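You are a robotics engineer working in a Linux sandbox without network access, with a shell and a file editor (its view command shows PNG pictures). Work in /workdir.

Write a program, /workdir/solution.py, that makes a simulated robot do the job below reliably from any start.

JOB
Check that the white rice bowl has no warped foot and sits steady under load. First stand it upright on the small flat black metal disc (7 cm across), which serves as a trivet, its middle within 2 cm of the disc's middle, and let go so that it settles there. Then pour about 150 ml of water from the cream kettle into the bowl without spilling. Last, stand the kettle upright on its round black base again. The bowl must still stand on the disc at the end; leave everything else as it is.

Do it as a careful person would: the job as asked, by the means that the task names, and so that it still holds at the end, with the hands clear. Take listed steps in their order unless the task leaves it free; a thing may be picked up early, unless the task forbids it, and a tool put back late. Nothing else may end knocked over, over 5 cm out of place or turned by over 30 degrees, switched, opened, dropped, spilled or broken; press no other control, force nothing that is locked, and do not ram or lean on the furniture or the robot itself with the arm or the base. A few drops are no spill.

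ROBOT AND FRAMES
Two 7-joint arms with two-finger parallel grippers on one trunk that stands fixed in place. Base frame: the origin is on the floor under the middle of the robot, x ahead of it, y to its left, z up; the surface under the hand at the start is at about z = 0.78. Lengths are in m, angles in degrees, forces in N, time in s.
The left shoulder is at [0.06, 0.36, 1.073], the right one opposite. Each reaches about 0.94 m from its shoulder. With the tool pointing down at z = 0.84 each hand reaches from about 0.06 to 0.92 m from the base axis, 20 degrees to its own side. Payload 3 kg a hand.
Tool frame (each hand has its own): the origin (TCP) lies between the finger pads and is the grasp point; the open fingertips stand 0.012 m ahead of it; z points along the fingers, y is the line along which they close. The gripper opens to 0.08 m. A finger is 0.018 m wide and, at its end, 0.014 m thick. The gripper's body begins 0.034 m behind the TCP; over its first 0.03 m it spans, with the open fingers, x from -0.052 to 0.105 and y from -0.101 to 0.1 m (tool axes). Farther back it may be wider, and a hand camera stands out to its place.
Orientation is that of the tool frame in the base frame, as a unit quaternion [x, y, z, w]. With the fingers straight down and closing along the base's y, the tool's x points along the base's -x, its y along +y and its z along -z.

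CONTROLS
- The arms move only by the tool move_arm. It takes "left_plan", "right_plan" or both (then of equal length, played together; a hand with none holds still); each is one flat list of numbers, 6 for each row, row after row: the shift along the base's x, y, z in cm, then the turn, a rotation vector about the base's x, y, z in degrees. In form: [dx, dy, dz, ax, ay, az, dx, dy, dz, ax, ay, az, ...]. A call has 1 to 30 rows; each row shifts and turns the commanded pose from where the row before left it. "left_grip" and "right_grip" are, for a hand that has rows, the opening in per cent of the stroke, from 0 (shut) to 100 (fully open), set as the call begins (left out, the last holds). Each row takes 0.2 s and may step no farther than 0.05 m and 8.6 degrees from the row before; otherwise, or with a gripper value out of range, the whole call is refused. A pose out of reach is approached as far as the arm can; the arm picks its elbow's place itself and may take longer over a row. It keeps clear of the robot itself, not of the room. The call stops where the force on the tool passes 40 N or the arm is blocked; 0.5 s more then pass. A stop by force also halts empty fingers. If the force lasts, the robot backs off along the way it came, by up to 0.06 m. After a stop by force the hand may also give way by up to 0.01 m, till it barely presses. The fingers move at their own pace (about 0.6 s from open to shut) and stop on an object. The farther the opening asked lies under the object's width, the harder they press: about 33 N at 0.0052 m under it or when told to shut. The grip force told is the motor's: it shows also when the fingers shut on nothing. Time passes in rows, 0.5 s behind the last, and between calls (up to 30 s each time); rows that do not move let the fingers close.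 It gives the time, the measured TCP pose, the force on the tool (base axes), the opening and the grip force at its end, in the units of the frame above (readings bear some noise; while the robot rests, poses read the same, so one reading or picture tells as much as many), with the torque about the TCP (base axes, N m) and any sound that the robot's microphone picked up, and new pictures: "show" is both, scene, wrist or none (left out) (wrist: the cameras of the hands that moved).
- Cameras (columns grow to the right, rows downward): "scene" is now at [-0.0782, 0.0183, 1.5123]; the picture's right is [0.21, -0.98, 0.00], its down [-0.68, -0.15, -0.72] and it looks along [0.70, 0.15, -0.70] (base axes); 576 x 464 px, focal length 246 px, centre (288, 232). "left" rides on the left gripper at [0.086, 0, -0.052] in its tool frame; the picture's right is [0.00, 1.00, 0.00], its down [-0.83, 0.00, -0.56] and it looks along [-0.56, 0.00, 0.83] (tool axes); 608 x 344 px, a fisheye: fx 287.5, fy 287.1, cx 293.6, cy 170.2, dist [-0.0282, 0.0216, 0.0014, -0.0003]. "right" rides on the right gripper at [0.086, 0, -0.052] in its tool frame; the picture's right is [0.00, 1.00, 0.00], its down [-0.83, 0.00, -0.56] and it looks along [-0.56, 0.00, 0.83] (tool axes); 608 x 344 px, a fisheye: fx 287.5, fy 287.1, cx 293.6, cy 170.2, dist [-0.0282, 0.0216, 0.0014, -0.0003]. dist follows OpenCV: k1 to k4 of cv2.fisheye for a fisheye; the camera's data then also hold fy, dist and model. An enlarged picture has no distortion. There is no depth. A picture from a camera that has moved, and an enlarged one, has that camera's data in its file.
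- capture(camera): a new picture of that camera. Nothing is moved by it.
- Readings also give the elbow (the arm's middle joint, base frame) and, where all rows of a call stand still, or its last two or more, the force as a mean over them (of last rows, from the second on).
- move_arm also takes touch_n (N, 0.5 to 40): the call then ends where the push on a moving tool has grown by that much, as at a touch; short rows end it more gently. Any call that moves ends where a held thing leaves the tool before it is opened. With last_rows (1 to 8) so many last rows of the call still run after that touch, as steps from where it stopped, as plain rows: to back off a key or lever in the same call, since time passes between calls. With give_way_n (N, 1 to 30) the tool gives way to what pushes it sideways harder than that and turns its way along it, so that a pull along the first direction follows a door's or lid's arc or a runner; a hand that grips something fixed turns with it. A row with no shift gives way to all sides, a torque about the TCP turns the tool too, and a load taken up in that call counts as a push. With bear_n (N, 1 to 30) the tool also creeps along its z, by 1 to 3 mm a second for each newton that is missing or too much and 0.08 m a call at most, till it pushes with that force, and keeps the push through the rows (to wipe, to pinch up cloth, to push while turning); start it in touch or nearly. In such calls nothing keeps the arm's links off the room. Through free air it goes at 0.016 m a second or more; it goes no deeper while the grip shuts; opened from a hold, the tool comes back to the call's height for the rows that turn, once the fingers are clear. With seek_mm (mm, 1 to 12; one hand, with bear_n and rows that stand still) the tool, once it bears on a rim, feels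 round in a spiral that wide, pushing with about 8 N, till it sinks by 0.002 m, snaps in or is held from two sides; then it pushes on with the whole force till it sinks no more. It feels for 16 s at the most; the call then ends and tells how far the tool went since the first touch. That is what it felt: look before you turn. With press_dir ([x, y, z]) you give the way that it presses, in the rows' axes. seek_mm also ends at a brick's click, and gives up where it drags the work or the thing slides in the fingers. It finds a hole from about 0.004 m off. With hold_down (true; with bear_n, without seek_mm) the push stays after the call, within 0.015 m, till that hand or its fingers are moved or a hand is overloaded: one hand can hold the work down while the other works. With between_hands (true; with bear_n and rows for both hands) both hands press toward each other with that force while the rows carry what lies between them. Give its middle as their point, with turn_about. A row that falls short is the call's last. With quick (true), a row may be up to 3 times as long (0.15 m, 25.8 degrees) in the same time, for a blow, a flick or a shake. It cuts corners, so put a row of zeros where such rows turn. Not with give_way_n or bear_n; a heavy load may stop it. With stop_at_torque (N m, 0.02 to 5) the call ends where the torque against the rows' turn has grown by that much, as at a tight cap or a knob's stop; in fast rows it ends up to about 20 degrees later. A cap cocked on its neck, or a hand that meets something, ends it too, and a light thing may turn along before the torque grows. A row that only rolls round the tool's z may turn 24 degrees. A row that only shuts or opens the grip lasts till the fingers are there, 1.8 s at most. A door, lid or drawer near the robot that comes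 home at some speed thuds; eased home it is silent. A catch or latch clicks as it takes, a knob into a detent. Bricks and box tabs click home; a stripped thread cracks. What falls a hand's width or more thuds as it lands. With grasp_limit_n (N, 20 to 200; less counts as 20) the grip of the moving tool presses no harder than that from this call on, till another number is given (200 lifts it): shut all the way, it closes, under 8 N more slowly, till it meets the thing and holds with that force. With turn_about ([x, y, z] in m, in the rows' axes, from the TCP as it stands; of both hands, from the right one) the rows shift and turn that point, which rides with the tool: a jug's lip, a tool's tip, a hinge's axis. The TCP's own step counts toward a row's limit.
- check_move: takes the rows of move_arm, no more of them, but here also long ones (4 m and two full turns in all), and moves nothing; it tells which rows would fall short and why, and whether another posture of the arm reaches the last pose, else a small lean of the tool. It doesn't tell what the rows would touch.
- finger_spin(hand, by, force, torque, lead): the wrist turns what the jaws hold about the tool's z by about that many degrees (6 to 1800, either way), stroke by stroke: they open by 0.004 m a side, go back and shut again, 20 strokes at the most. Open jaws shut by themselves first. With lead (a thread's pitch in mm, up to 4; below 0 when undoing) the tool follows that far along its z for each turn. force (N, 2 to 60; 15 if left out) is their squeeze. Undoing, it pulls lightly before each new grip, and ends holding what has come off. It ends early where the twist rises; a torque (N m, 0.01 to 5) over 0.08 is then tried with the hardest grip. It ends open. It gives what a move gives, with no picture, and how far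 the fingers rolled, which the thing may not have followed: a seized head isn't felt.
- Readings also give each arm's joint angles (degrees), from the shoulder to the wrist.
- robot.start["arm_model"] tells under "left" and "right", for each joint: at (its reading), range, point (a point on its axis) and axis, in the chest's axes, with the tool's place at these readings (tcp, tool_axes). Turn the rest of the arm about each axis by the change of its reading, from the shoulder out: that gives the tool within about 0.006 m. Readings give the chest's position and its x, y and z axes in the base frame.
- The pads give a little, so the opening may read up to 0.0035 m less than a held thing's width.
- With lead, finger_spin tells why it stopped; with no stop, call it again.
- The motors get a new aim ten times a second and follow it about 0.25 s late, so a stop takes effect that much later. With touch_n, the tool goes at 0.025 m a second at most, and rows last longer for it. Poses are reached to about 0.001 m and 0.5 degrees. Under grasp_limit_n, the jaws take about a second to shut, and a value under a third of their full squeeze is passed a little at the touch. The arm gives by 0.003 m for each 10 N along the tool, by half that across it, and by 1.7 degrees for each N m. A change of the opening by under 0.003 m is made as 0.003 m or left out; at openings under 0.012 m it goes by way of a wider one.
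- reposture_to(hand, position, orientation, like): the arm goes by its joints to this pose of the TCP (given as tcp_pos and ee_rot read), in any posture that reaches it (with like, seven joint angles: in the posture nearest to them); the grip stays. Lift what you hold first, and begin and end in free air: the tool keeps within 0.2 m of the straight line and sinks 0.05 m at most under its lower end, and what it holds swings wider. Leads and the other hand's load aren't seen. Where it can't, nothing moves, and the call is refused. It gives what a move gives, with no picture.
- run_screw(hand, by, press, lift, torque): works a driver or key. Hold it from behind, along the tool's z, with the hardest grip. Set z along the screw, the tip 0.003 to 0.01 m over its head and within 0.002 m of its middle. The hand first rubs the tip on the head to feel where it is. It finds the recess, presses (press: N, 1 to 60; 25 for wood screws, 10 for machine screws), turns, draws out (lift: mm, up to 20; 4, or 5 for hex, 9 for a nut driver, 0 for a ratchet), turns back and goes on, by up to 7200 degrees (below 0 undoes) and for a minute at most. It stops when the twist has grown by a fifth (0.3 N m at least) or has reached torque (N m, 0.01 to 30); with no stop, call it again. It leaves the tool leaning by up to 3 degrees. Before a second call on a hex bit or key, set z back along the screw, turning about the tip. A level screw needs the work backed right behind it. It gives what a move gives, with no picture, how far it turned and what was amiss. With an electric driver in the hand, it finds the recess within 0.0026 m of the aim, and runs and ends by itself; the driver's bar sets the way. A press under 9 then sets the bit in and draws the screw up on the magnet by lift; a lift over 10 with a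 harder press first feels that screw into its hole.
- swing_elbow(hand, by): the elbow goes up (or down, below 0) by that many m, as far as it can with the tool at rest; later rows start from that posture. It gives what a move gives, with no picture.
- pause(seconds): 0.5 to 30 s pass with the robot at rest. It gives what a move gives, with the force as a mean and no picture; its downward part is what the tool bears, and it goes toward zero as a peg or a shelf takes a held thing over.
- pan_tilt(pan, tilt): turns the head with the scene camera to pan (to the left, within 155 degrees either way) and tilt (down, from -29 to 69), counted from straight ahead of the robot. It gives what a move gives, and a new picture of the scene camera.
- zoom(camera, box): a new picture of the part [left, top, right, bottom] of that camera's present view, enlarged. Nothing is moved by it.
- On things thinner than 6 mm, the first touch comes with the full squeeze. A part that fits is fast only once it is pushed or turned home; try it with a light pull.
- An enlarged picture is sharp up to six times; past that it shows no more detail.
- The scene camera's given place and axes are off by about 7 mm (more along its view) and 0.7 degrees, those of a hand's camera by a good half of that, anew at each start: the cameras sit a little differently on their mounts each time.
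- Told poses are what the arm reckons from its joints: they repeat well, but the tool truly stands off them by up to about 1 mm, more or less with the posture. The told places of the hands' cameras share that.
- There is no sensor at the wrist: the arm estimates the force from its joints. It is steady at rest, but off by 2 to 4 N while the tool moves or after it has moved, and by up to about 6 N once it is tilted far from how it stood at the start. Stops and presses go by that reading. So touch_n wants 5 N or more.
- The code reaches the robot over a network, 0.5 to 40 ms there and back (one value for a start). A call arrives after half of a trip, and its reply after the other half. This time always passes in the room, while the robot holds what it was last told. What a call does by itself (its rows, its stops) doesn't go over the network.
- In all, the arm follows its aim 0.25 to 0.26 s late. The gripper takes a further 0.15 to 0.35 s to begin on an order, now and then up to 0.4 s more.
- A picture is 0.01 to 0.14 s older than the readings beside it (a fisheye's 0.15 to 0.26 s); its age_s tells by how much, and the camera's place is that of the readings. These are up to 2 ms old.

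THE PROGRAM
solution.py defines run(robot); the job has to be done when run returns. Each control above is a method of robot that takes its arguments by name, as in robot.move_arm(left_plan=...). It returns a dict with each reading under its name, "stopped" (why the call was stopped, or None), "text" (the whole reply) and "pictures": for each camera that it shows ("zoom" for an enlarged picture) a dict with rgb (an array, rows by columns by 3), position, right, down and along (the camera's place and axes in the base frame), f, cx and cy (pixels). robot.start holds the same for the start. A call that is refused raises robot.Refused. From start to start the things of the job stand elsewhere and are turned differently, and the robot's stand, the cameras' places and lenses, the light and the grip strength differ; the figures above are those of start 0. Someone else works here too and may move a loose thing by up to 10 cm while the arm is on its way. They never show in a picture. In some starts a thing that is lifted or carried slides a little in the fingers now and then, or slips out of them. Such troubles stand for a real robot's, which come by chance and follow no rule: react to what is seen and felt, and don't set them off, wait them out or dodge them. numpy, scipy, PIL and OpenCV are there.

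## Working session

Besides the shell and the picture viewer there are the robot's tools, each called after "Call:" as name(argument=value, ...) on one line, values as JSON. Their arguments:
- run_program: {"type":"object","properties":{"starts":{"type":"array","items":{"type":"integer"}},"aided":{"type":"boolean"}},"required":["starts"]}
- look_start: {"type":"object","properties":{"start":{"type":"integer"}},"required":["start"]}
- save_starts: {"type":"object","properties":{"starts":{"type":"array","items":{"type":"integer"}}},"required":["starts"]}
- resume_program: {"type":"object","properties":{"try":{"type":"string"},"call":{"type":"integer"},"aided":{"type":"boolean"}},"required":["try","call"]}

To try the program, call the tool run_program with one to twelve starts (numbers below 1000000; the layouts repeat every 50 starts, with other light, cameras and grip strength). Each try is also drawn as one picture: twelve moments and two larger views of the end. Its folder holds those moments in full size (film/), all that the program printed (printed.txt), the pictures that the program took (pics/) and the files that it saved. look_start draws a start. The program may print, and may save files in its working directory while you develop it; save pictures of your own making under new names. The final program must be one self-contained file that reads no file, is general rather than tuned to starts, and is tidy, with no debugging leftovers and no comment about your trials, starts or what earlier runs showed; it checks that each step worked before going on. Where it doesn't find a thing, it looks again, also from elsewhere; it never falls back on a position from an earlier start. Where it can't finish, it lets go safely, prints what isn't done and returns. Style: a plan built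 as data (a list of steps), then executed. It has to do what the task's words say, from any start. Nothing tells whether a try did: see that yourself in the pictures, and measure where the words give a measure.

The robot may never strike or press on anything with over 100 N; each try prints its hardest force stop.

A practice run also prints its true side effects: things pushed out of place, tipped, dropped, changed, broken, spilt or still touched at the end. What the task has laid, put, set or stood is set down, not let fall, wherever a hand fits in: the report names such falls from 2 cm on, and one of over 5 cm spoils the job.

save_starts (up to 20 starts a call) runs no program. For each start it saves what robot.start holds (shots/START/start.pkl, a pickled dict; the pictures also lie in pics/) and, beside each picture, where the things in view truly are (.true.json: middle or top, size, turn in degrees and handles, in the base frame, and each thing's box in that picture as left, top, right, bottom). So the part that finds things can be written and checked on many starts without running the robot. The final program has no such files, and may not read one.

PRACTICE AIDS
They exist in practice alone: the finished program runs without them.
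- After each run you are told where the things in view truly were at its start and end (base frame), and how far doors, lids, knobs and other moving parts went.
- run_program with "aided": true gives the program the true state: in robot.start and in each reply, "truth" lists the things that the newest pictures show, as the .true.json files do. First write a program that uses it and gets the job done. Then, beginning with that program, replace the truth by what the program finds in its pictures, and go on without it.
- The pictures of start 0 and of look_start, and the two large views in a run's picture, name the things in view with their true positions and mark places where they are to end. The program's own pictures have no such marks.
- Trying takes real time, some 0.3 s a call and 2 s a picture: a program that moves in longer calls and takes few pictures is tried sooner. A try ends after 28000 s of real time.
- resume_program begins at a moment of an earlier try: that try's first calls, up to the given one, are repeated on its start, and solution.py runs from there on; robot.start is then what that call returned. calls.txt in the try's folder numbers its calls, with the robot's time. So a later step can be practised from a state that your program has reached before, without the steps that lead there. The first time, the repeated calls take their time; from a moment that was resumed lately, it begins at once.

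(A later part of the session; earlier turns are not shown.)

```bash
cd /workdir && cat src/a_geometry.py src/b_arm.py src/c_camera.py
```

```text
"""Stand the rice bowl on the trivet, pour 150 ml of water into it, put the kettle back.

Lengths are in m and angles in degrees, in the base frame unless a tool frame is named.
A pose is a pair (position, rotation matrix); most helpers also take stacks of them.
"""
from contextlib import suppress
from types import SimpleNamespace

import cv2
import numpy as np
from scipy.ndimage import distance_transform_edt, map_coordinates
from scipy.spatial.transform import Rotation

TABLE = 0.78
UP = np.array([0.0, 0.0, 1.0])
HANDS = ("left", "right")
SIDE = {"left": 1, "right": -1}

BOWL_RADIUS, BOWL_HEIGHT = 0.065, 0.063
PINCH_RADIUS, PINCH_HEIGHT, PINCH_DIP = 0.0585, 0.049, 73
DISC_RADIUS, DISC_HEIGHT = 0.035, 0.0165
SEAT = TABLE + 0.016                            # height of the kettle's foot on its base
KNOB_OUT, KNOB_HEIGHT = 0.013, 0.224            # from the middle of the kettle's foot
HOOK_OUT, HOOK_HEIGHT = 0.102, 0.105
LIP = np.array([0.0775, 0.0, 0.184])
BAR, BAR_IN_HAND = np.array([-0.125, 0.0, 0.113]), np.array([0.009, 0.0, -0.019])
WEDGED = 9.5                                    # how far the upright kettle leans forward in the hand
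LAST_DIP = 106
RANDOM = np.random.default_rng(0)


class Trouble(Exception):
    """A step cannot be finished."""


class OutOfReach(Trouble):
    """The hand ended short of its aim."""


# ---------------------------------------------------------------- geometry

def heading(angle):
    a = np.radians(angle)
    return np.stack([np.cos(a), np.sin(a), np.zeros_like(a)], -1)


def bearing(v):
    return np.degrees(np.arctan2(v[..., 1], v[..., 0]))


def wrap(angle):
    return (angle + 180) % 360 - 180


def spin(axis, angle):
    a = np.radians(angle)
    i, j = (axis + 1) % 3, (axis + 2) % 3
    R = np.zeros(np.shape(a) + (3, 3))
    R[..., axis, axis] = 1
    R[..., i, i] = R[..., j, j] = np.cos(a)
    R[..., j, i], R[..., i, j] = np.sin(a), -np.sin(a)
    return R


def tool_axes(yaw, dip, roll=0):
    """Fingers toward yaw and dip below level; at roll 0 the camera is on top."""
    level = np.array([[0.0, 0.0, 1.0], [0.0, -1.0, 0.0], [1.0, 0.0, 0.0]])
    return spin(2, yaw) @ spin(1, dip) @ level @ spin(2, roll)


def at_height(place, z):
    return np.array([place[0], place[1], z])


def raised(pose, by):
    return pose[0] + by * UP, pose[1]


def backed(pose, by):
    return pose[0] - by * pose[1][..., 2], pose[1]


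def apart(a, b):
    return np.hypot(a[0] - b[0], a[1] - b[1])


def tilt(R):
    return np.degrees(np.arccos(np.minimum(R[..., 2, 2], 1)))


def dip_of(R):
    return np.degrees(np.arctan2(-R[2, 2], R[2, 0]))


def unit(v):
    return v / np.linalg.norm(v, axis=-1, keepdims=True)


def swing(a, b):
    """The least rotation that takes the direction a to the direction b, if they are near."""
    return Rotation.from_rotvec(np.cross(unit(a), unit(b))).as_matrix()


def vectors(*parts):
    return np.stack(np.broadcast_arrays(*parts), -1)


def ring(radius, z, count):
    return radius * heading(np.arange(count) * 360 / count) + z * UP


def home_pose(hand):
    """High up at the arm's own side, out of the head's view of the counter."""
    return np.array([0.32, 0.52 * SIDE[hand], 1.28]), tool_axes(0, 90, 180)


def pinch_pose(foot, yaw, roll):
    """Fingers astride the wall of a bowl, on the side opposite yaw."""
    return foot + PINCH_HEIGHT * UP - PINCH_RADIUS * heading(yaw), tool_axes(yaw, PINCH_DIP, roll)


def knob_pose(foot, spout, yaw, dip):
    """Fingers round the lid's knob of a kettle whose spout points that way."""
    return foot + KNOB_HEIGHT * UP + KNOB_OUT * heading(spout), tool_axes(yaw, dip, 180)


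def hook_pose(foot, spout):
    """Level fingers that shut round the handle, with its bar caught behind the pads."""
    return foot + HOOK_HEIGHT * UP - HOOK_OUT * heading(spout), tool_axes(spout, 0)


def hooked_kettle(lean, slide=0.0, swivel=0.0, roll=0.0):
    """The pose of the hooked kettle in the tool frame."""
    R = tool_axes(0, -lean, roll).swapaxes(-1, -2) @ spin(2, swivel)
    return BAR_IN_HAND - R @ BAR - R[..., 2] * np.asarray(slide)[..., None], R


def usual_hang(dip):
    """The hooked kettle swings back in the hand in two stages as the hand tips forward."""
    return hooked_kettle(np.interp(dip, [57, 71, 81, 94], [WEDGED, -4, -4, -17]))


def pour_pose(bowl, yaw, dip, hang):
    """The lip a little short of the bowl's middle, as low as the kettle's foot allows."""
    R = tool_axes(yaw, dip)
    z = TABLE + np.interp(tilt(R @ hang[1]), [45, 55, 70, 78], [0.2, 0.16, 0.132, 0.12])
    return vectors(bowl[0], bowl[1], z) - 0.026 * heading(yaw) - R @ (hang[0] + hang[1] @ LIP), R
# ---------------------------------------------------------------- arm model and route planning

def rods(*parts):
    """Balls (centres, radii) along rods given as (one end, other end, radius, count)."""
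    centres = [a + (b - a) * s for a, b, _, n in parts for s in np.linspace(0, 1, n)]
    return np.stack(centres, -2), np.array([r for _, _, r, n in parts for _ in range(n)])


def tool_rods(*parts):
    return rods(*[(np.array(a), np.array(b), r, n) for a, b, r, n in parts])


GRIPPER = (((0, 0, -0.215), (0, 0, -0.11), 0.05, 3), ((-0.05, 0, -0.125), (0.05, 0, -0.125), 0.04, 2),
           ((0, -0.075, -0.066), (0, 0.075, -0.066), 0.034, 5), ((0.09, 0, -0.06), (0.09, 0, -0.06), 0.028, 1))
PALM = tool_rods(*GRIPPER)
OPEN_HAND = tool_rods(*GRIPPER, ((0, -0.04, -0.005), (0, 0.04, -0.005), 0.018, 2))


def kettle_in_hand(dip):
    p, R = usual_hang(dip)
    parts = [((0, 0, 0.075), (0, 0, 0.135), 0.07, 2), ((-0.06, 0.1, 0.02), (0.013, 0, 0.21), 0.02, 2),
             *zip(ring(0.065, 0.015, 6), ring(0.048, 0.185, 6), [0.02] * 6, [2] * 6)]
    return tool_rods(*GRIPPER, *[(p + R @ a, p + R @ b, r, n) for a, b, r, n in parts])


def bowl_in_hand(roll):
    p, R = pinch_pose(np.zeros(3), 0, roll)
    return tool_rods(*GRIPPER, *[((c - p) @ R, (c - p) @ R, 0.02, 1) for c in ring(0.047, 0.055, 8)])


class Arm:
    """Kinematics of one arm, for many postures (rad) at once."""

    def __init__(self, start, hand):
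        model = start["arm_model"][hand]
        chest, origin = np.array(start["chest axes"]).T, np.array(start["chest position"])
        axes = np.array(model["axis"]) @ chest.T
        self.hand = hand
        self.zero = np.radians(model["at"])
        self.low, self.high = np.radians(model["range"]).T
        self.low[[3, 5]] = np.radians([27, -5])     # short of a straight elbow and a straight wrist
        self.points = np.array(model["point"]) @ chest.T + origin
        self.span = np.linalg.norm(np.diff(self.points[[1, 3, 5]], axis=0), axis=1).sum()
        self.axes = axes / np.linalg.norm(axes, axis=1, keepdims=True)
        self.tcp = np.array(model["tcp"]) @ chest.T + origin
        self.tool = Rotation.from_matrix(chest @ np.array(model["tool_axes"]).T).as_matrix()

    def forward(self, q):
        """The tool's pose, and a point and the direction of each joint's axis."""
        R, shift = np.eye(3), np.zeros(q.shape[:-1] + (3,))
        points, axes = [], []
        for i, (point, axis) in enumerate(zip(self.points, self.axes)):
            points.append(R @ point + shift)
            K, turn = np.cross(np.eye(3), axis), (q[..., i] - self.zero[i])[..., None, None]
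            R = R @ (np.eye(3) + np.sin(turn) * K + (1 - np.cos(turn)) * (K @ K))
            shift = points[-1] - R @ point
            axes.append(R @ axis)
        return R @ self.tcp + shift, R @ self.tool, np.stack(points, -2), np.stack(axes, -2)

    def toward(self, q, p, R):
        """One least-motion step toward the pose, and how far off the tool was before it."""
        tcp, tool, points, axes = self.forward(q)
        error = np.concatenate([p - tcp, 0.3 * Rotation.from_matrix(R @ tool.swapaxes(1, 2)).as_rotvec()], 1)
        J = np.concatenate([np.cross(axes, tcp[:, None] - points), 0.3 * axes], 2)
        step = (J @ np.linalg.solve(J.swapaxes(1, 2) @ J + 2e-5 * np.eye(6), error[..., None]))[..., 0]
        step *= np.minimum(1, 0.4 / (np.abs(step).max(1, keepdims=True) + 1e-9))
        return np.clip(q + step, self.low, self.high), np.linalg.norm(error, axis=1)

    def glide(self, q, pose):
        """The postures along a straight move to the pose, and the worst miss on the way."""
        p0, R0 = self.forward(q)[:2]
        turn = Rotation.from_matrix(pose[1] @ R0.swapaxes(1, 2)).as_rotvec()
        length = np.maximum(np.linalg.norm(pose[0] - p0, axis=1) / 0.07, np.linalg.norm(turn, axis=1) / 0.25)
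        steps = int(np.quantile(length, 0.8)) + 1
        track, miss = [q], np.zeros(len(q))
        for s in np.arange(1, steps + 1) / steps:
            p, R = p0 + s * (pose[0] - p0), Rotation.from_rotvec(s * turn).as_matrix() @ R0
            for _ in range(3):
                q, error = self.toward(q, p, R)
            track.append(q)
            miss = np.maximum(miss, error)
        return np.array(track), miss

    def balls(self, q, shape=OPEN_HAND):
        """Balls that cover the arm from the elbow to the wrist (ball 10), then the shape in its tool frame."""
        tcp, tool, points, axes = self.forward(q)
        elbow, hinge, wrist = points[..., 3, :], axes[..., 3, :], points[..., 5, :]
        fore = axes[..., 4, :] * np.sign(((wrist - elbow) * axes[..., 4, :]).sum(-1, keepdims=True))
        bulge = -SIDE[self.hand] * axes[..., 5, :]
        centres, radii = rods((points[..., 2, :], elbow, 0.075, 1),
                              (elbow - 0.05 * hinge, elbow + 0.05 * hinge, 0.075, 2),
                              (wrist - 0.36 * fore, wrist - 0.18 * fore, 0.065, 3),
                              (wrist - 0.18 * fore + 0.05 * bulge, wrist + 0.075 * bulge, 0.055, 4),
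                              (wrist, wrist, 0.06, 1))
        held = tcp[..., None, :] + shape[0] @ tool.swapaxes(-1, -2)
        return np.concatenate([centres, held], -2), np.concatenate([radii, shape[1]])

    def obstacles(self, q):
        """Distance functions of the whole arm at rest, for the other one to keep clear of."""
        shoulder, elbow = self.forward(q)[2][[1, 3]]
        return [cluster(self.balls(q)), cluster(rods((shoulder - 0.2 * UP, shoulder, 0.1, 2), (shoulder, elbow, 0.08, 4)))]


def prism(beside, top):
    """Distance function of an upright body, from that of its outline on the counter."""
    def distance(points):
        out, over = beside(points[..., 0], points[..., 1]), points[..., 2] - top
        return np.where((out > 0) & (over > 0), np.hypot(out, over), np.maximum(out, over))
    return distance


def post(place, radius, top):
    return prism(lambda x, y: np.hypot(x - place[0], y - place[1]) - radius, top)


def block(low, high):
    """Distance function of a box."""
    def distance(points):
        out = np.maximum(np.array(low) - points, points - np.array(high))
        return np.linalg.norm(np.maximum(out, 0), axis=-1) + np.minimum(out.max(-1), 0)
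    return distance


def cluster(balls):
    """Distance function of a set of balls."""
    centres, radii = balls[0].reshape(-1, 3), np.resize(balls[1], balls[0].size // 3)

    def distance(points):
        squares = (points ** 2).sum(-1)[..., None] + (centres ** 2).sum(-1) - 2 * points @ centres.T
        return (np.sqrt(np.maximum(squares, 0)) - radii).min(-1)
    return distance


COUNTER = block((0.24, -2, 0), (2, 2, TABLE - 0.01))
KEEP_OUT = [block((0.98, -2, 0), (2, 2, 3)),                  # the wall behind the counter
            block((0.6, 0.49, 0), (2, 2, TABLE + 0.28)),      # the corner with the microwave
            post((-0.15, 0.0), 0.1, 2.0)]                     # the robot's own neck


class Trial:
    """Many variants of one arm's route, simulated side by side. Margins are in m."""

    def __init__(self, arm, q, count):
        self.arm, self.q = arm, np.tile(q, (count, 1))
        self.margin, self.cost = np.ones(count), np.zeros(count)

    def through(self, poses, shape, obstacles):
        arm = self.arm
        for pose in poses:
            track, miss = arm.glide(self.q, pose)
            centres, radii = arm.balls(track[1:], shape)
            gaps = [(distance(centres) - radii).min((0, 2)) for distance in obstacles]
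            own = post(arm.points[1], 0.08, arm.points[1][2] + 0.09)(centres[:, :, 8:]) - radii[8:]
            room = np.minimum(track[1:] - arm.low, arm.high - track[1:]).min((0, 2))
            slack = arm.span - np.linalg.norm(centres[:, :, 10] - arm.points[1], axis=-1).max(0)
            jumps = np.abs(np.diff(track, axis=0))
            margins = np.array([*gaps, own.min((0, 2)), room / 7, 1.5 * slack - 0.01,
                                (0.6 - jumps.max((0, 2))) / 4, 0.06 - 20 * miss])
            self.margin = np.minimum(self.margin, margins.min(0))
            self.cost += (np.maximum(1 - margins / 0.05, 0) ** 3).sum(0) + 0.004 * np.linalg.norm(jumps, axis=2).sum(0)
            self.q = track[-1]


def search(rate, bounds, count, rounds, guess=None):
    """The parameters within the bounds that rate best, and their rating (differential evolution)."""
    low, high = np.array(bounds, float).T
    x = RANDOM.uniform(low, high, (3 * count, len(low)))
    if guess is not None:
        x[0] = guess
    scores = rate(*x.T)
    for k in range(rounds):
        elite = np.argsort(-scores)[:count // 6]
        a, b, c = x[RANDOM.choice(elite, (3, count))]
        new = np.clip(a + 0.6 * (b - c) + RANDOM.normal(0, 0.04 * 0.75 ** k, a.shape) * (high - low), low, high)
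        x, scores = np.vstack([x[elite], new]), np.concatenate([scores[elite], rate(*new.T)])
    return x[scores.argmax()], scores.max()


# ---------------------------------------------------------------- pictures and outline fitting

class Picture:
    """A picture whose layers are read at points in space."""

    def __init__(self, data, shift=0):
        self.data = data
        self.eye = np.array(data["position"]) + shift
        self.axes = np.array([data["right"], data["down"], data["along"]])
        rgb = cv2.GaussianBlur(np.asarray(data["rgb"], np.float32), (0, 0), 0.6)
        grey, logs = rgb.mean(2), np.log(cv2.GaussianBlur(rgb, (0, 0), 0.8) + 20)
        self.layers = {"bright": grey / np.percentile(grey, 80), "red": logs[..., 0],
                       "warm": logs[..., 0] - logs[..., 2], "green": logs[..., 1] - logs[..., ::2].mean(2)}

    def project(self, points):
        data = self.data
        x, y, z = np.moveaxis((points - self.eye) @ self.axes.T, -1, 0)
        if data.get("model") == "fisheye":
            out = np.hypot(x, y) + 1e-9
            angle = np.arctan2(out, z)
            scale = angle * np.polyval([*data["dist"][::-1], 1], angle ** 2) / out
        else:
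            scale = 1 / np.maximum(z, 1e-3)
        return data["cx"] + data["f"] * x * scale, data["cy"] + data.get("fy", data["f"]) * y * scale

    def read(self, layer, points):
        """The layer's value at each point; NaN outside the picture."""
        u, v = self.project(points)
        return map_coordinates(self.layers[layer], [v, u], order=1, cval=np.nan)

    def box(self, centre, radius):
        """The part of the picture that holds a ball."""
        u, v = self.project(centre)
        half = radius * self.data["f"] / ((centre - self.eye) @ self.axes[2])
        height, width = self.layers["bright"].shape
        box = np.clip([u - 1.25 * half, v - half, u + 1.25 * half, v + half], 0, [width, height] * 2)
        return [int(edge) for edge in box]


def polyline(corners, count):
    """Evenly spaced points along a line through the corners, and its direction at them."""
    corners = np.array(corners, float)
    run = np.concatenate([[0], np.cumsum(np.linalg.norm(np.diff(corners, axis=0), axis=1))])
    at = (np.arange(count) + 0.5) / count * run[-1]
    before, after = (np.stack([np.interp(at + d, run, c) for c in corners.T], 1) for d in (-5e-4, 5e-4))
    return (before + after) / 2, after - before


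def edge(corners, count, eye, inside):
    """Points along a line, and the normals that lead away from the inside as the eye sees it."""
    points, tangents = polyline(corners, count)
    normals = unit(np.cross(tangents, points - eye))
    return points, normals * np.sign((normals * (points - inside)).sum(1, keepdims=True))


def circle(radius, z, eye, count):
    return edge(ring(radius, z, 60)[np.arange(61) % 60], count, eye, z * UP)


def silhouette(profile, eye, count):
    """The outline of a convex round body, given as (radius, height) pairs."""
    points = np.concatenate([ring(r, z, 60) for r, z in profile])
    view = unit(points.mean(0) - eye)
    across = np.linalg.svd(view[None])[2][1:]
    flat = (points - eye) @ across.T / ((points - eye) @ view)[:, None]
    hull = cv2.convexHull(np.float32(1000 * flat), returnPoints=False)[:, 0]
    return edge(points[np.append(hull, hull[0])], count, eye, points.mean(0))


def where(outline, keep):
    chosen = keep(outline[0])
    return outline[0][chosen], outline[1][chosen]


def fit(picture, model, pose, spans, widths=(0.005, 0.002, 0.0007)):
    """Lays a model on a picture, from coarse to fine. model(eye) lists (outline, layer, step of the
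    layer along the normals); pose(*offsets) places it, for offsets within the spans. Returns the
    best pose and how well it matches, up to 1."""
    spans = np.array(spans, float)
    best, reach, free = 0 * spans, spans, np.count_nonzero(spans)
    for width in widths:
        p, R = pose(*best)
        eye = (picture.eye - p) @ R
        edges = model(eye)
        width = max(width, 1.3 * np.linalg.norm(eye) / picture.data["f"])

        def placed(points, offsets):
            p, R = pose(*offsets)
            return p[..., None, :] + points @ R.swapaxes(-1, -2)

        def match(*offsets):
            votes = np.concatenate([np.tanh((picture.read(layer, placed(points + width * normals, offsets))
                                             - picture.read(layer, placed(points - width * normals, offsets))) / step)
                                    for (points, normals), layer, step in edges], 1)
            return np.nansum(votes, 1) / np.maximum(np.isfinite(votes).sum(1), 0.6 * votes.shape[1])

        bounds = np.stack([np.maximum(best - reach, -spans), np.minimum(best + reach, spans)], 1)
        best, quality = search(match, bounds, 50 * free, 3 * free + 4, best)
        # The next round keeps each offset to where it moves the outline by a few widths.
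        rays = unit(placed(edges[0][0][0], (best + np.vstack([0 * spans, np.diag(spans)])).T) - picture.eye)
        moved = np.linalg.norm(rays[1:] - rays[0], axis=-1).mean(1) * np.linalg.norm(eye)
        reach = spans / np.maximum(moved / (2 * width), 1)
    return (*pose(*best), quality)
```

```bash
cd /workdir && cat src/d_things.py src/e_rig.py src/f_routes.py
```

```text
# ---------------------------------------------------------------- how the things look
# Each model is given about the middle of the thing's foot, the kettle's with its spout along x.

POOL = np.array([(0.024, 0.054, 5), (0.0348, 0.045, 26), (0.0466, 0.033, 88), (0.0514, 0.0275, 129),
                 (0.0546, 0.0216, 180), (0.0585, 0.012, 272)]).T    # radius, depth under the rim, ml
HANDLE = [(-0.068, 0, 0.178), (-0.1, 0, 0.181), (-0.113, 0, 0.173), (-0.121, 0, 0.162),
          (-0.126, 0, 0.065), (-0.117, 0, 0.0515), (-0.105, 0, 0.044), (-0.084, 0, 0.04)]
SWITCH = np.array([(0.107, -0.013, 0.022), (0.1255, -0.013, 0.021), (0.1255, 0.013, 0.021),
                   (0.107, 0.013, 0.022)]) @ spin(2, 120).T


def pads_model(eye):
    """The dark pads of the open fingers, in the tool frame."""
    corners = np.array([(0.009, 0.0405, 0.0089), (0.009, 0.0495, 0.0089), (0.009, 0.0495, -0.0056),
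                        (0.009, 0.0396, -0.0146), (0.009, 0.0346, -0.0146)])
    return [(edge(corners * (1, side, 1), 30, eye, (0.009, 0.04 * side, -0.005)), "bright", 0.4) for side in (1, -1)]


def bowl_model(eye):
    """Bluer inside than the counter, with a bright band for a rim."""
    outer, inner = circle(0.0652, 0.062, eye, 50), circle(0.0615, 0.061, eye, 50)
    return [(outer, "warm", 0.04), (outer, "bright", -0.08), (inner, "bright", 0.08)]


def disc_model(eye):
    return [(silhouette([(0.034, 0.007), (0.0347, 0.0127), (0.004, DISC_HEIGHT)], eye, 50), "bright", 0.5)]


def base_model(eye):
    """The front of the base, which a kettle on it does not hide."""
    outline = silhouette([(0.09, -0.016), (0.09, 0.005)], eye, 70)
    return [(where(outline, lambda p: p @ unit(eye * (1, 1, 0)) > -0.02), "bright", 0.5)]


def kettle_model(eye):
    """Both sides of the handle, the flanks, the lid, the black band round the foot and the switch."""
    bar, along = polyline(HANDLE, 36)
    across = unit(np.cross(along, bar - eye))
    body = silhouette([(0.08, 0.02), (0.061, 0.19)], eye, 70)
    return [((bar + 0.012 * across, across), "bright", 0.3), ((bar - 0.012 * across, -across), "bright", 0.3),
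            (where(body, lambda p: abs(p[:, 2] - 0.105) < 0.078), "warm", -0.1),
            (silhouette([(0.0595, 0.1978), (0.045, 0.2035), (0.02, 0.208)], eye, 50), "bright", 0.3),
            (where(circle(0.08, 0.02, eye, 60), lambda p: p @ unit(eye * (1, 1, 0)) > 0.04), "bright", -0.4),
            (edge(SWITCH, 30, eye, SWITCH.mean(0)), "bright", 0.3)]


def mount_error(picture, tool):
    """How far a hand camera sits from its told place (tool frame), by where it sees its own fingers."""
    p, R = tool
    seen, _, quality = fit(picture, pads_model, lambda *shift: (p - vectors(*shift) @ R.T, R), [0.012] * 3)
    return (p - seen) @ R if quality > 0.4 else np.zeros(3)


# Each thing's model, the least match that counts, and the height and radius of a ball round it.
LOOKS = {"bowl": (bowl_model, 0.27, 0.055, 0.08), "disc": (disc_model, 0.48, 0.01, 0.06),
         "base": (base_model, 0.35, 0.0, 0.11), "kettle": (kettle_model, 0.3, 0.11, 0.15)}


def best_match(name, picture, place, reach, depth=0, tip=0, yaw=0, turn=0):
    """The pose of a thing within reach of the place, and how well it matches. It may also be nearer
    or farther by depth, tipped by tip, and turned from yaw by turn."""
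    model, _, height, _ = LOOKS[name]
    view = unit(place + height * UP - picture.eye)

    def pose(dx, dy, along, about_x, about_y, by):
        R = spin(0, about_x) @ spin(1, about_y) @ spin(2, yaw + by)
        return place + vectors(dx, dy, height) + np.multiply.outer(along, view) - height * R[..., 2], R
    return fit(picture, model, pose, [reach, reach, depth, tip, tip, turn])


def best_of(matches):
    return max(matches, key=lambda match: match[2])


def accepted(name, match, visible=1.0):
    p, R, quality = match
    if quality < visible * LOOKS[name][1]:
        raise Trouble(f"the {name} is not where it should be")
    return p, R


def locate(name, picture, place, reach, visible=1.0, **freedom):
    return accepted(name, best_match(name, picture, place, reach, **freedom), visible)


def held_bowl(picture, tool, roll):
    """The pose of the bowl in the hand whose camera took the picture. It may have swung or slid."""
    wall, axes = pinch_pose(np.zeros(3), 0, roll)

    def pose(swung, leaning, dy, dz):
        R = tool[1] @ spin(1, swung) @ spin(0, leaning) @ axes.T
        return tool[0] + vectors(0.0, dy, dz) @ tool[1].T - R @ wall, R
    return accepted("bowl", fit(picture, bowl_model, pose, [25, 6, 0.002, 0.01], (0.002, 0.001, 0.0007)), 0.6)


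def held_kettle(picture, tool, quick=False):
    """How the kettle hangs in the hand whose camera took the picture: its pose in the tool frame."""
    def pose(lean, slide, swivel, roll, dy, dz):
        p, R = hooked_kettle(lean, slide, swivel, roll)
        return tool[0] + (p + vectors(0.0, dy, dz)) @ tool[1].T, tool[1] @ R
    spans = [22, 0.045, 10] + ([0, 0, 0] if quick else [8, 0.004, 0.006])
    match = best_of(fit(picture, kettle_model, pose, spans) for _ in range(1 if quick else 3))
    p, R = accepted("kettle", match, 0.35 if quick else 0.5)
    return (p - tool[0]) @ tool[1], tool[1].T @ R


def water_in(picture, bowl):
    """The ml in a bowl at that pose, by the width of the bluer pool in it."""
    axis = bowl[1][:, 2]
    rim = bowl[0] + BOWL_HEIGHT * axis
    warm, red = (picture.read(layer, rim + ring(0.057, 0, 90)) for layer in ("warm", "red"))
    covered = (picture.layers["warm"] > np.nanpercentile(warm, 25) + 0.1) | (
        picture.layers["red"] < np.nanpercentile(red, 60) - 0.7)
    picture.layers["pool"] = np.where(cv2.dilate(np.uint8(covered), np.ones((7, 7))), np.nan,
                                      cv2.GaussianBlur(picture.layers["warm"], (0, 0), 1.2))

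    def votes(radius, dx, dy, width):
        centre = rim + 0.035 * (axis - UP) + vectors(dx, dy, 0.0) - np.interp(radius, *POOL[:2])[:, None] * axis
        outer, inner = (centre[:, None] + ring(1, 0, 90) * (radius + d)[:, None, None] for d in (width, -width))
        rays = picture.eye - outer
        through = outer + rays * ((rim - outer) @ axis / (rays @ axis))[..., None]
        step = np.tanh((picture.read("pool", outer) - picture.read("pool", inner)) / 0.04)
        return np.where(np.linalg.norm(through - rim, axis=-1) < 0.06, step, np.nan)

    def match(*pool):
        both = np.concatenate([votes(*pool, width) for width in (0.001, 0.0025)], 1)
        return np.nansum(both, 1) / np.maximum(np.isfinite(both).sum(1), 60)

    if np.isfinite(votes(np.array([0.052]), 0.0, 0.0, 0.001)).mean() < 0.2:
        raise Trouble("the inside of the bowl is hidden")
    best, quality = search(match, [POOL[0, [0, -1]], (-0.0015, 0.0015), (-0.0015, 0.0015)], 100, 6)
    return np.interp(best[0], POOL[0], POOL[2]) if quality > 0.35 else 0.0


# Where, seen along x, a thing shows (1) or does not show (-1) a kind of colour.
SIGNS = {
    "bowl": [("pale", 1, ring(0.048, 0.058, 10)), ("pale", 1, ring(0.02, 0.05, 4)), ("pale", -1, ring(0.088, 0.05, 14))],
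    "disc": [("dark", 1, ring(0.02, 0.014, 8)), ("dark", -1, ring(0.052, 0.008, 14))],
    "kettle": [("cream", 1, np.concatenate([ring(0.03, z, 4) for z in (0.04, 0.08, 0.12)])),
               ("cream", -1, np.array([(0, y, z) for y in (-0.095, 0.095) for z in (0.06, 0.14)])),
               ("dark", 1, ring(0.085, 0.015, 12)[4:9]), ("dark", 1, ring(0.03, 0.215, 5))],
    "urn": [("dark", 1, ring(0.11, 0.02, 18)[6:13]), ("dark", 1, ring(0.11, 0.07, 18)[6:13]),
            ("dark", -1, ring(0.15, 0.0, 18)[6:13]), ("dark", -1, ring(0.11, 0.14, 18)[7:12])]}


class Overview:
    """A picture of the whole counter, sorted by colour against the counter's own."""
    CORNER, CELL = np.array([0.26, -0.7, TABLE]), 0.008

    def __init__(self, picture):
        self.picture = picture
        self.grid = self.CORNER + self.CELL * vectors(*np.indices((90, 190)), 0)
        counter = {name: np.nanmedian(picture.read(name, self.grid[10:60, 50:140])) for name in picture.layers}
        bright = picture.layers["bright"] / counter["bright"]
        warm, green = (picture.layers[name] - counter[name] for name in ("warm", "green"))
        cream = (bright > 0.55) & (abs(warm - 0.27) < 0.17) & (abs(green) < 0.1)
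        kinds = {"dark": bright < 0.45, "cream": cream,
                 "pale": (bright > 0.7) & (abs(warm + 0.11) < 0.088) & (abs(green) < 0.04),
                 "plain": (abs(bright - 1) < 0.25) & (np.hypot(warm, green) < 0.06),
                 "coloured": (np.hypot(warm, 1.5 * green) > 0.25) & ~cream}
        picture.layers.update({name: np.float32(mask) for name, mask in kinds.items()})

    def candidates(self, name, count=3):
        """The places on the counter that look most like the thing's foot, best first."""
        places = self.grid[:, :165].reshape(-1, 3)
        facing = spin(2, bearing(places - self.picture.eye)).swapaxes(1, 2)
        score = sum(sign * np.nan_to_num(self.picture.read(kind, places[:, None] + points @ facing)).mean(1)
                    for kind, sign, points in SIGNS[name])
        for _ in range(count):
            best = places[score.argmax()]
            near = np.linalg.norm(places - best, axis=1) < 0.06
            yield places[near & (score > score.max() - 0.1)].mean(0)
            score[near] = -9

    def clutter(self):
        """Distance function of the coloured things of about a mug's height."""
        taken = np.all([self.picture.read("coloured", self.grid + z * UP) > 0.5 for z in (0.02, 0.06)], 0)
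        on_counter = np.maximum.accumulate(self.picture.read("plain", self.grid) > 0.9)
        free = distance_transform_edt(~(taken & on_counter)) * self.CELL
        cells = lambda x, y: [(x - self.CORNER[0]) / self.CELL, (y - self.CORNER[1]) / self.CELL]
        return prism(lambda x, y: map_coordinates(free, cells(x, y), order=1, mode="nearest"), TABLE + 0.1)
# ---------------------------------------------------------------- the robot

HEAD_DEPTH = 0.08


def rows_through(poses, step, turn):
    rows = []
    for (p0, R0), (p, R) in zip(poses, poses[1:]):
        rotation = Rotation.from_matrix(R @ R0.T).as_rotvec(degrees=True)
        count = int(max(np.linalg.norm(p - p0) / step, np.linalg.norm(rotation) / turn)) + 1
        rows += [np.concatenate([100 * (p - p0), rotation]) / count] * count
    return rows


class Rig:
    """The robot and its latest readings."""

    def __init__(self, robot):
        self.robot, self.readings = robot, robot.start
        self.arms = {hand: Arm(robot.start, hand) for hand in HANDS}
        self.mounts = {hand: mount_error(Picture(robot.start["pictures"][hand]), self.pose(hand)) for hand in HANDS}
        self.head, self.head_error = None, np.zeros(3)

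    def pose(self, hand):
        turn = Rotation.from_quat(self.readings[hand + "_ee_rot"])
        return np.array(self.readings[hand + "_tcp_pos"]), turn.as_matrix()

    def posture(self, hand):
        return np.radians(self.readings[hand + "_joint angles"])

    def opening(self, hand):
        return self.readings[hand + "_opening"]

    def play(self, hand, rows, grip=None, **options):
        """Plays rows. Tells whether a touch ended them; any other stop is trouble."""
        if grip is not None:
            options[hand + "_grip"] = grip
        for first in range(0, len(rows), 30):
            plan = {hand + "_plan": np.ravel(rows[first:first + 30]).tolist()}
            self.readings = self.robot.move_arm(**plan, **options)
            stopped = self.readings["stopped"]
            if stopped and "as was asked" in stopped:
                return True
            if stopped:
                raise Trouble(f"the {hand} arm stopped: {stopped}")
        return False

    def move(self, hand, *poses, step=0.03, turn=6, **options):
        """Goes straight from pose to pose, by at most step and turn a row. Tells whether a touch ended it."""
        touched = self.play(hand, rows_through((self.pose(hand), *poses), step, turn), **options)
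        if not touched and np.linalg.norm(self.pose(hand)[0] - poses[-1][0]) > 0.02:
            raise OutOfReach(f"the {hand} hand fell short of its aim")
        return touched

    def reaches(self, hand, poses):
        rows = rows_through((self.pose(hand), *poses), np.inf, np.inf)
        with suppress(self.robot.Refused):
            return "fall short" not in self.robot.check_move(**{hand + "_plan": np.ravel(rows).tolist()})["text"]

    def grip(self, hand, percent, **options):
        self.play(hand, np.zeros((9, 6)), grip=percent, **options)
        return self.opening(hand)

    def rest(self, seconds):
        self.readings = self.robot.pause(seconds=seconds)

    def picture(self, hand):
        return Picture(self.readings["pictures"][hand], self.pose(hand)[1] @ self.mounts[hand])

    def look(self, hand):
        self.play(hand, np.zeros((2, 6)), show="wrist")
        return self.picture(hand)

    def turn_head(self, pan, down):
        self.readings = self.robot.pan_tilt(pan=pan, tilt=down)
        self.head = Picture(self.readings["pictures"]["scene"], self.head_error)

    def zoom(self, centre, radius):
        """An enlarged head picture of a ball in space."""
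        reply = self.robot.zoom(camera="scene", box=self.head.box(centre, radius))
        return Picture(reply["pictures"]["zoom"], self.head_error)

    def spot(self, name, place, reach, yaws=(0,), **freedom):
        """The pose of a thing near the place and at its height, by the head. The head's own place is
        least sure along its view, so the distance comes from that height and not from the thing's size."""
        height, size = LOOKS[name][2:]
        picture = self.zoom(place + height * UP, size + reach)
        p, R = accepted(name, best_of(best_match(name, picture, place, reach, HEAD_DEPTH, yaw=yaw, **freedom) for yaw in yaws))
        ray = p + height * R[:, 2] - picture.eye
        return p + ray * (place[2] - p[2]) / ray[2], R

    def true_head(self, error):
        """Corrects the head camera's place by how far a hand found a thing from where the head saw it."""
        self.head_error = self.head_error + error
        self.head = Picture(self.head.data, self.head_error)
# ---------------------------------------------------------------- routes
# A route names the legs of an errand. It depends on a way: a hand and some free parameters,
# which are chosen by simulating the arm along the route.

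Leg = namedtuple("Leg", "poses shape obstacles")
CARRY_HEIGHT = 0.03
HOOK_BACK = 0.075


def kettle_obstacles(foot):
    return [post(foot, 0.135, SEAT + 0.175), post(foot, 0.06, SEAT + 0.2)]


def sight(place, eye, first):
    """The head's line of sight to a place, as an obstacle that begins some way from it."""
    view = unit(eye - place)
    return cluster(rods((place + first * view, place + 0.7 * view, 0.025, 14)))


def bowl_route(scene, way):
    """Pinches the bowl's wall and carries the bowl low over the counter to the disc."""
    pinch = pinch_pose(scene.bowl, way.yaw, way.roll)
    lifted = pinch_pose(at_height(scene.bowl, TABLE + CARRY_HEIGHT), way.yaw, way.roll)
    over, R = pinch_pose(at_height(scene.disc, TABLE + CARRY_HEIGHT), way.last_yaw, way.roll)
    beside = over - 0.06 * R[..., 0]            # from here the camera sees the disc past the bowl
    midway = ((lifted[0] + beside) / 2 + np.cross(UP, beside - lifted[0]) * np.asarray(way.detour)[..., None],
              tool_axes((way.yaw + way.last_yaw) / 2, PINCH_DIP, way.roll))
    loaded, around = bowl_in_hand(way.roll), [COUNTER, scene.clutter, *kettle_obstacles(scene.kettle)]
    return {"approach": Leg([raised(pinch, 0.2)], OPEN_HAND, around),
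            "pinch": Leg([pinch], PALM, around),
            "lift": Leg([lifted], loaded, around),
            "carry": Leg([midway, (beside, R)], loaded, around),
            "set down": Leg([(over, R)], loaded, around),
            "leave": Leg([raised((over, R), 0.2), home_pose(way.hand)], OPEN_HAND, around)}


BOWL_BOUNDS = {"yaw": (-75, 75), "last_yaw": (-100, 100), "detour": (-0.4, 0.4)}


def stroke_route(scene, way, spout):
    """Turns the kettle on its base by the lid's knob, lifting a little to ease its foot."""
    over = (at_height(scene.kettle, SEAT + KNOB_HEIGHT + 0.15) - 0.14 * heading(way.yaw), tool_axes(way.yaw, 82, 180))
    arc = [raised(knob_pose(scene.kettle, spout + way.by * s, way.yaw + way.by * (s - 0.5), way.dip), 0.003 * (s > 0))
           for s in np.linspace(0, 1, 4)]
    around = [COUNTER, scene.clutter]
    return {"approach": Leg([over, backed(arc[0], 0.05)], OPEN_HAND, around),
            "turn": Leg(arc, PALM, around + kettle_obstacles(scene.kettle)),
            "leave": Leg([backed(arc[-1], 0.05), over], OPEN_HAND, around)}


def twist_route(scene, way):
    """Three strokes in a row."""
    strokes = [stroke_route(scene, way, scene.spout + k * way.by) for k in range(3)]
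    legs = {(k, name): leg for k, stroke in enumerate(strokes) for name, leg in stroke.items()}
    return {**legs, "home": Leg([home_pose(way.hand)], OPEN_HAND, [])}


TWIST_BOUNDS = {"yaw": (-70, 70), "dip": (50, 88)}


def kettle_route(scene, way):
    """Hooks the handle, carries the kettle to the bowl and tips it, with the pool in the head's sight."""
    hook = hook_pose(scene.kettle, way.spout)
    ready, wedged = backed(hook, HOOK_BACK), (hook[0], tool_axes(way.spout, -WEDGED))
    via = vectors(way.x, way.y, way.z), tool_axes(way.yaw, way.dip)
    waiting = vectors(way.wait_x, way.wait_y, way.wait_z), tool_axes(way.wait_yaw, 20)
    around = [COUNTER, scene.clutter, post(scene.bowl, BOWL_RADIUS, scene.bowl[2] + BOWL_HEIGHT)]
    watched = [COUNTER, scene.clutter, sight(scene.bowl + 0.04 * UP, scene.eye, 0.2)]

    def tipped(*dips):
        return [pour_pose(scene.bowl, way.wait_yaw + way.last_turn, dip, usual_hang(dip)) for dip in dips]
    return {"approach": Leg([via, raised(ready, 0.15)], OPEN_HAND, around + kettle_obstacles(scene.kettle)),
            "hook": Leg([ready, hook, wedged], PALM, around),
            "lift": Leg([raised(wedged, 0.04), backed(raised(hook, 0.1), 0.04)], PALM, around),
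            "carry": Leg([waiting], kettle_in_hand(0), around),
            "see the base": Leg([waiting], kettle_in_hand(0), [sight(scene.kettle, scene.eye, 0.05)]),
            "aim": Leg(tipped(35), kettle_in_hand(0), around),
            "tip": Leg(tipped(55), kettle_in_hand(0), watched),
            "pour": Leg(tipped(70, 82), kettle_in_hand(75), watched),
            "pour on": Leg(tipped(94, 101), kettle_in_hand(94), watched)}


KETTLE_BOUNDS = {"x": (0.3, 0.65), "y": (-0.4, 0.4), "z": (1.1, 1.35), "yaw": (-100, 100), "dip": (20, 70),
                 "wait_x": (0.36, 0.72), "wait_y": (-0.4, 0.45), "wait_z": (1.05, 1.3), "wait_yaw": (-100, 100),
                 "last_turn": (-100, 100)}


def best_way(rig, scene, route, choices, bounds, effort=(40, 3), price=lambda way: 0, guess=None):
    """The best way along a route that an arm can follow. Each choice fixes the hand and some parameters;
    the others are sought within the bounds, and again while no way has room to spare."""
    found, first = [], guess and [getattr(guess, name) for name in bounds]
    for least_margin in (0.01, 0.005, 0, -0.01):
        for choice in choices:
            hand, other = choice["hand"], OTHER[choice["hand"]]
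            room = KEEP_OUT + [post(scene.urn, 0.16, TABLE + 0.44), *rig.arms[other].obstacles(rig.posture(other))]

            def way_of(free):
                return SimpleNamespace(**choice, **dict(zip(bounds, free)))

            def rate(*free):
                trial = Trial(rig.arms[hand], rig.posture(hand), len(free[0]))
                for leg in route(scene, way_of(free)).values():
                    trial.through(leg.poses, leg.shape, room + leg.obstacles)
                return -trial.cost - price(way_of(free)), trial.margin

            best = search(lambda *free: rate(*free)[0], list(bounds.values()), *effort, first)[0]
            if rig.reaches(hand, [pose for leg in route(scene, way_of(best)).values() for pose in leg.poses]):
                found.append((*np.ravel(rate(*best[:, None])), way_of(best)))
        if found:
            _, margin, way = max(found, key=lambda entry: entry[0])
            if margin > least_margin:
                return way
    raise Trouble("no arm has a free way")
```

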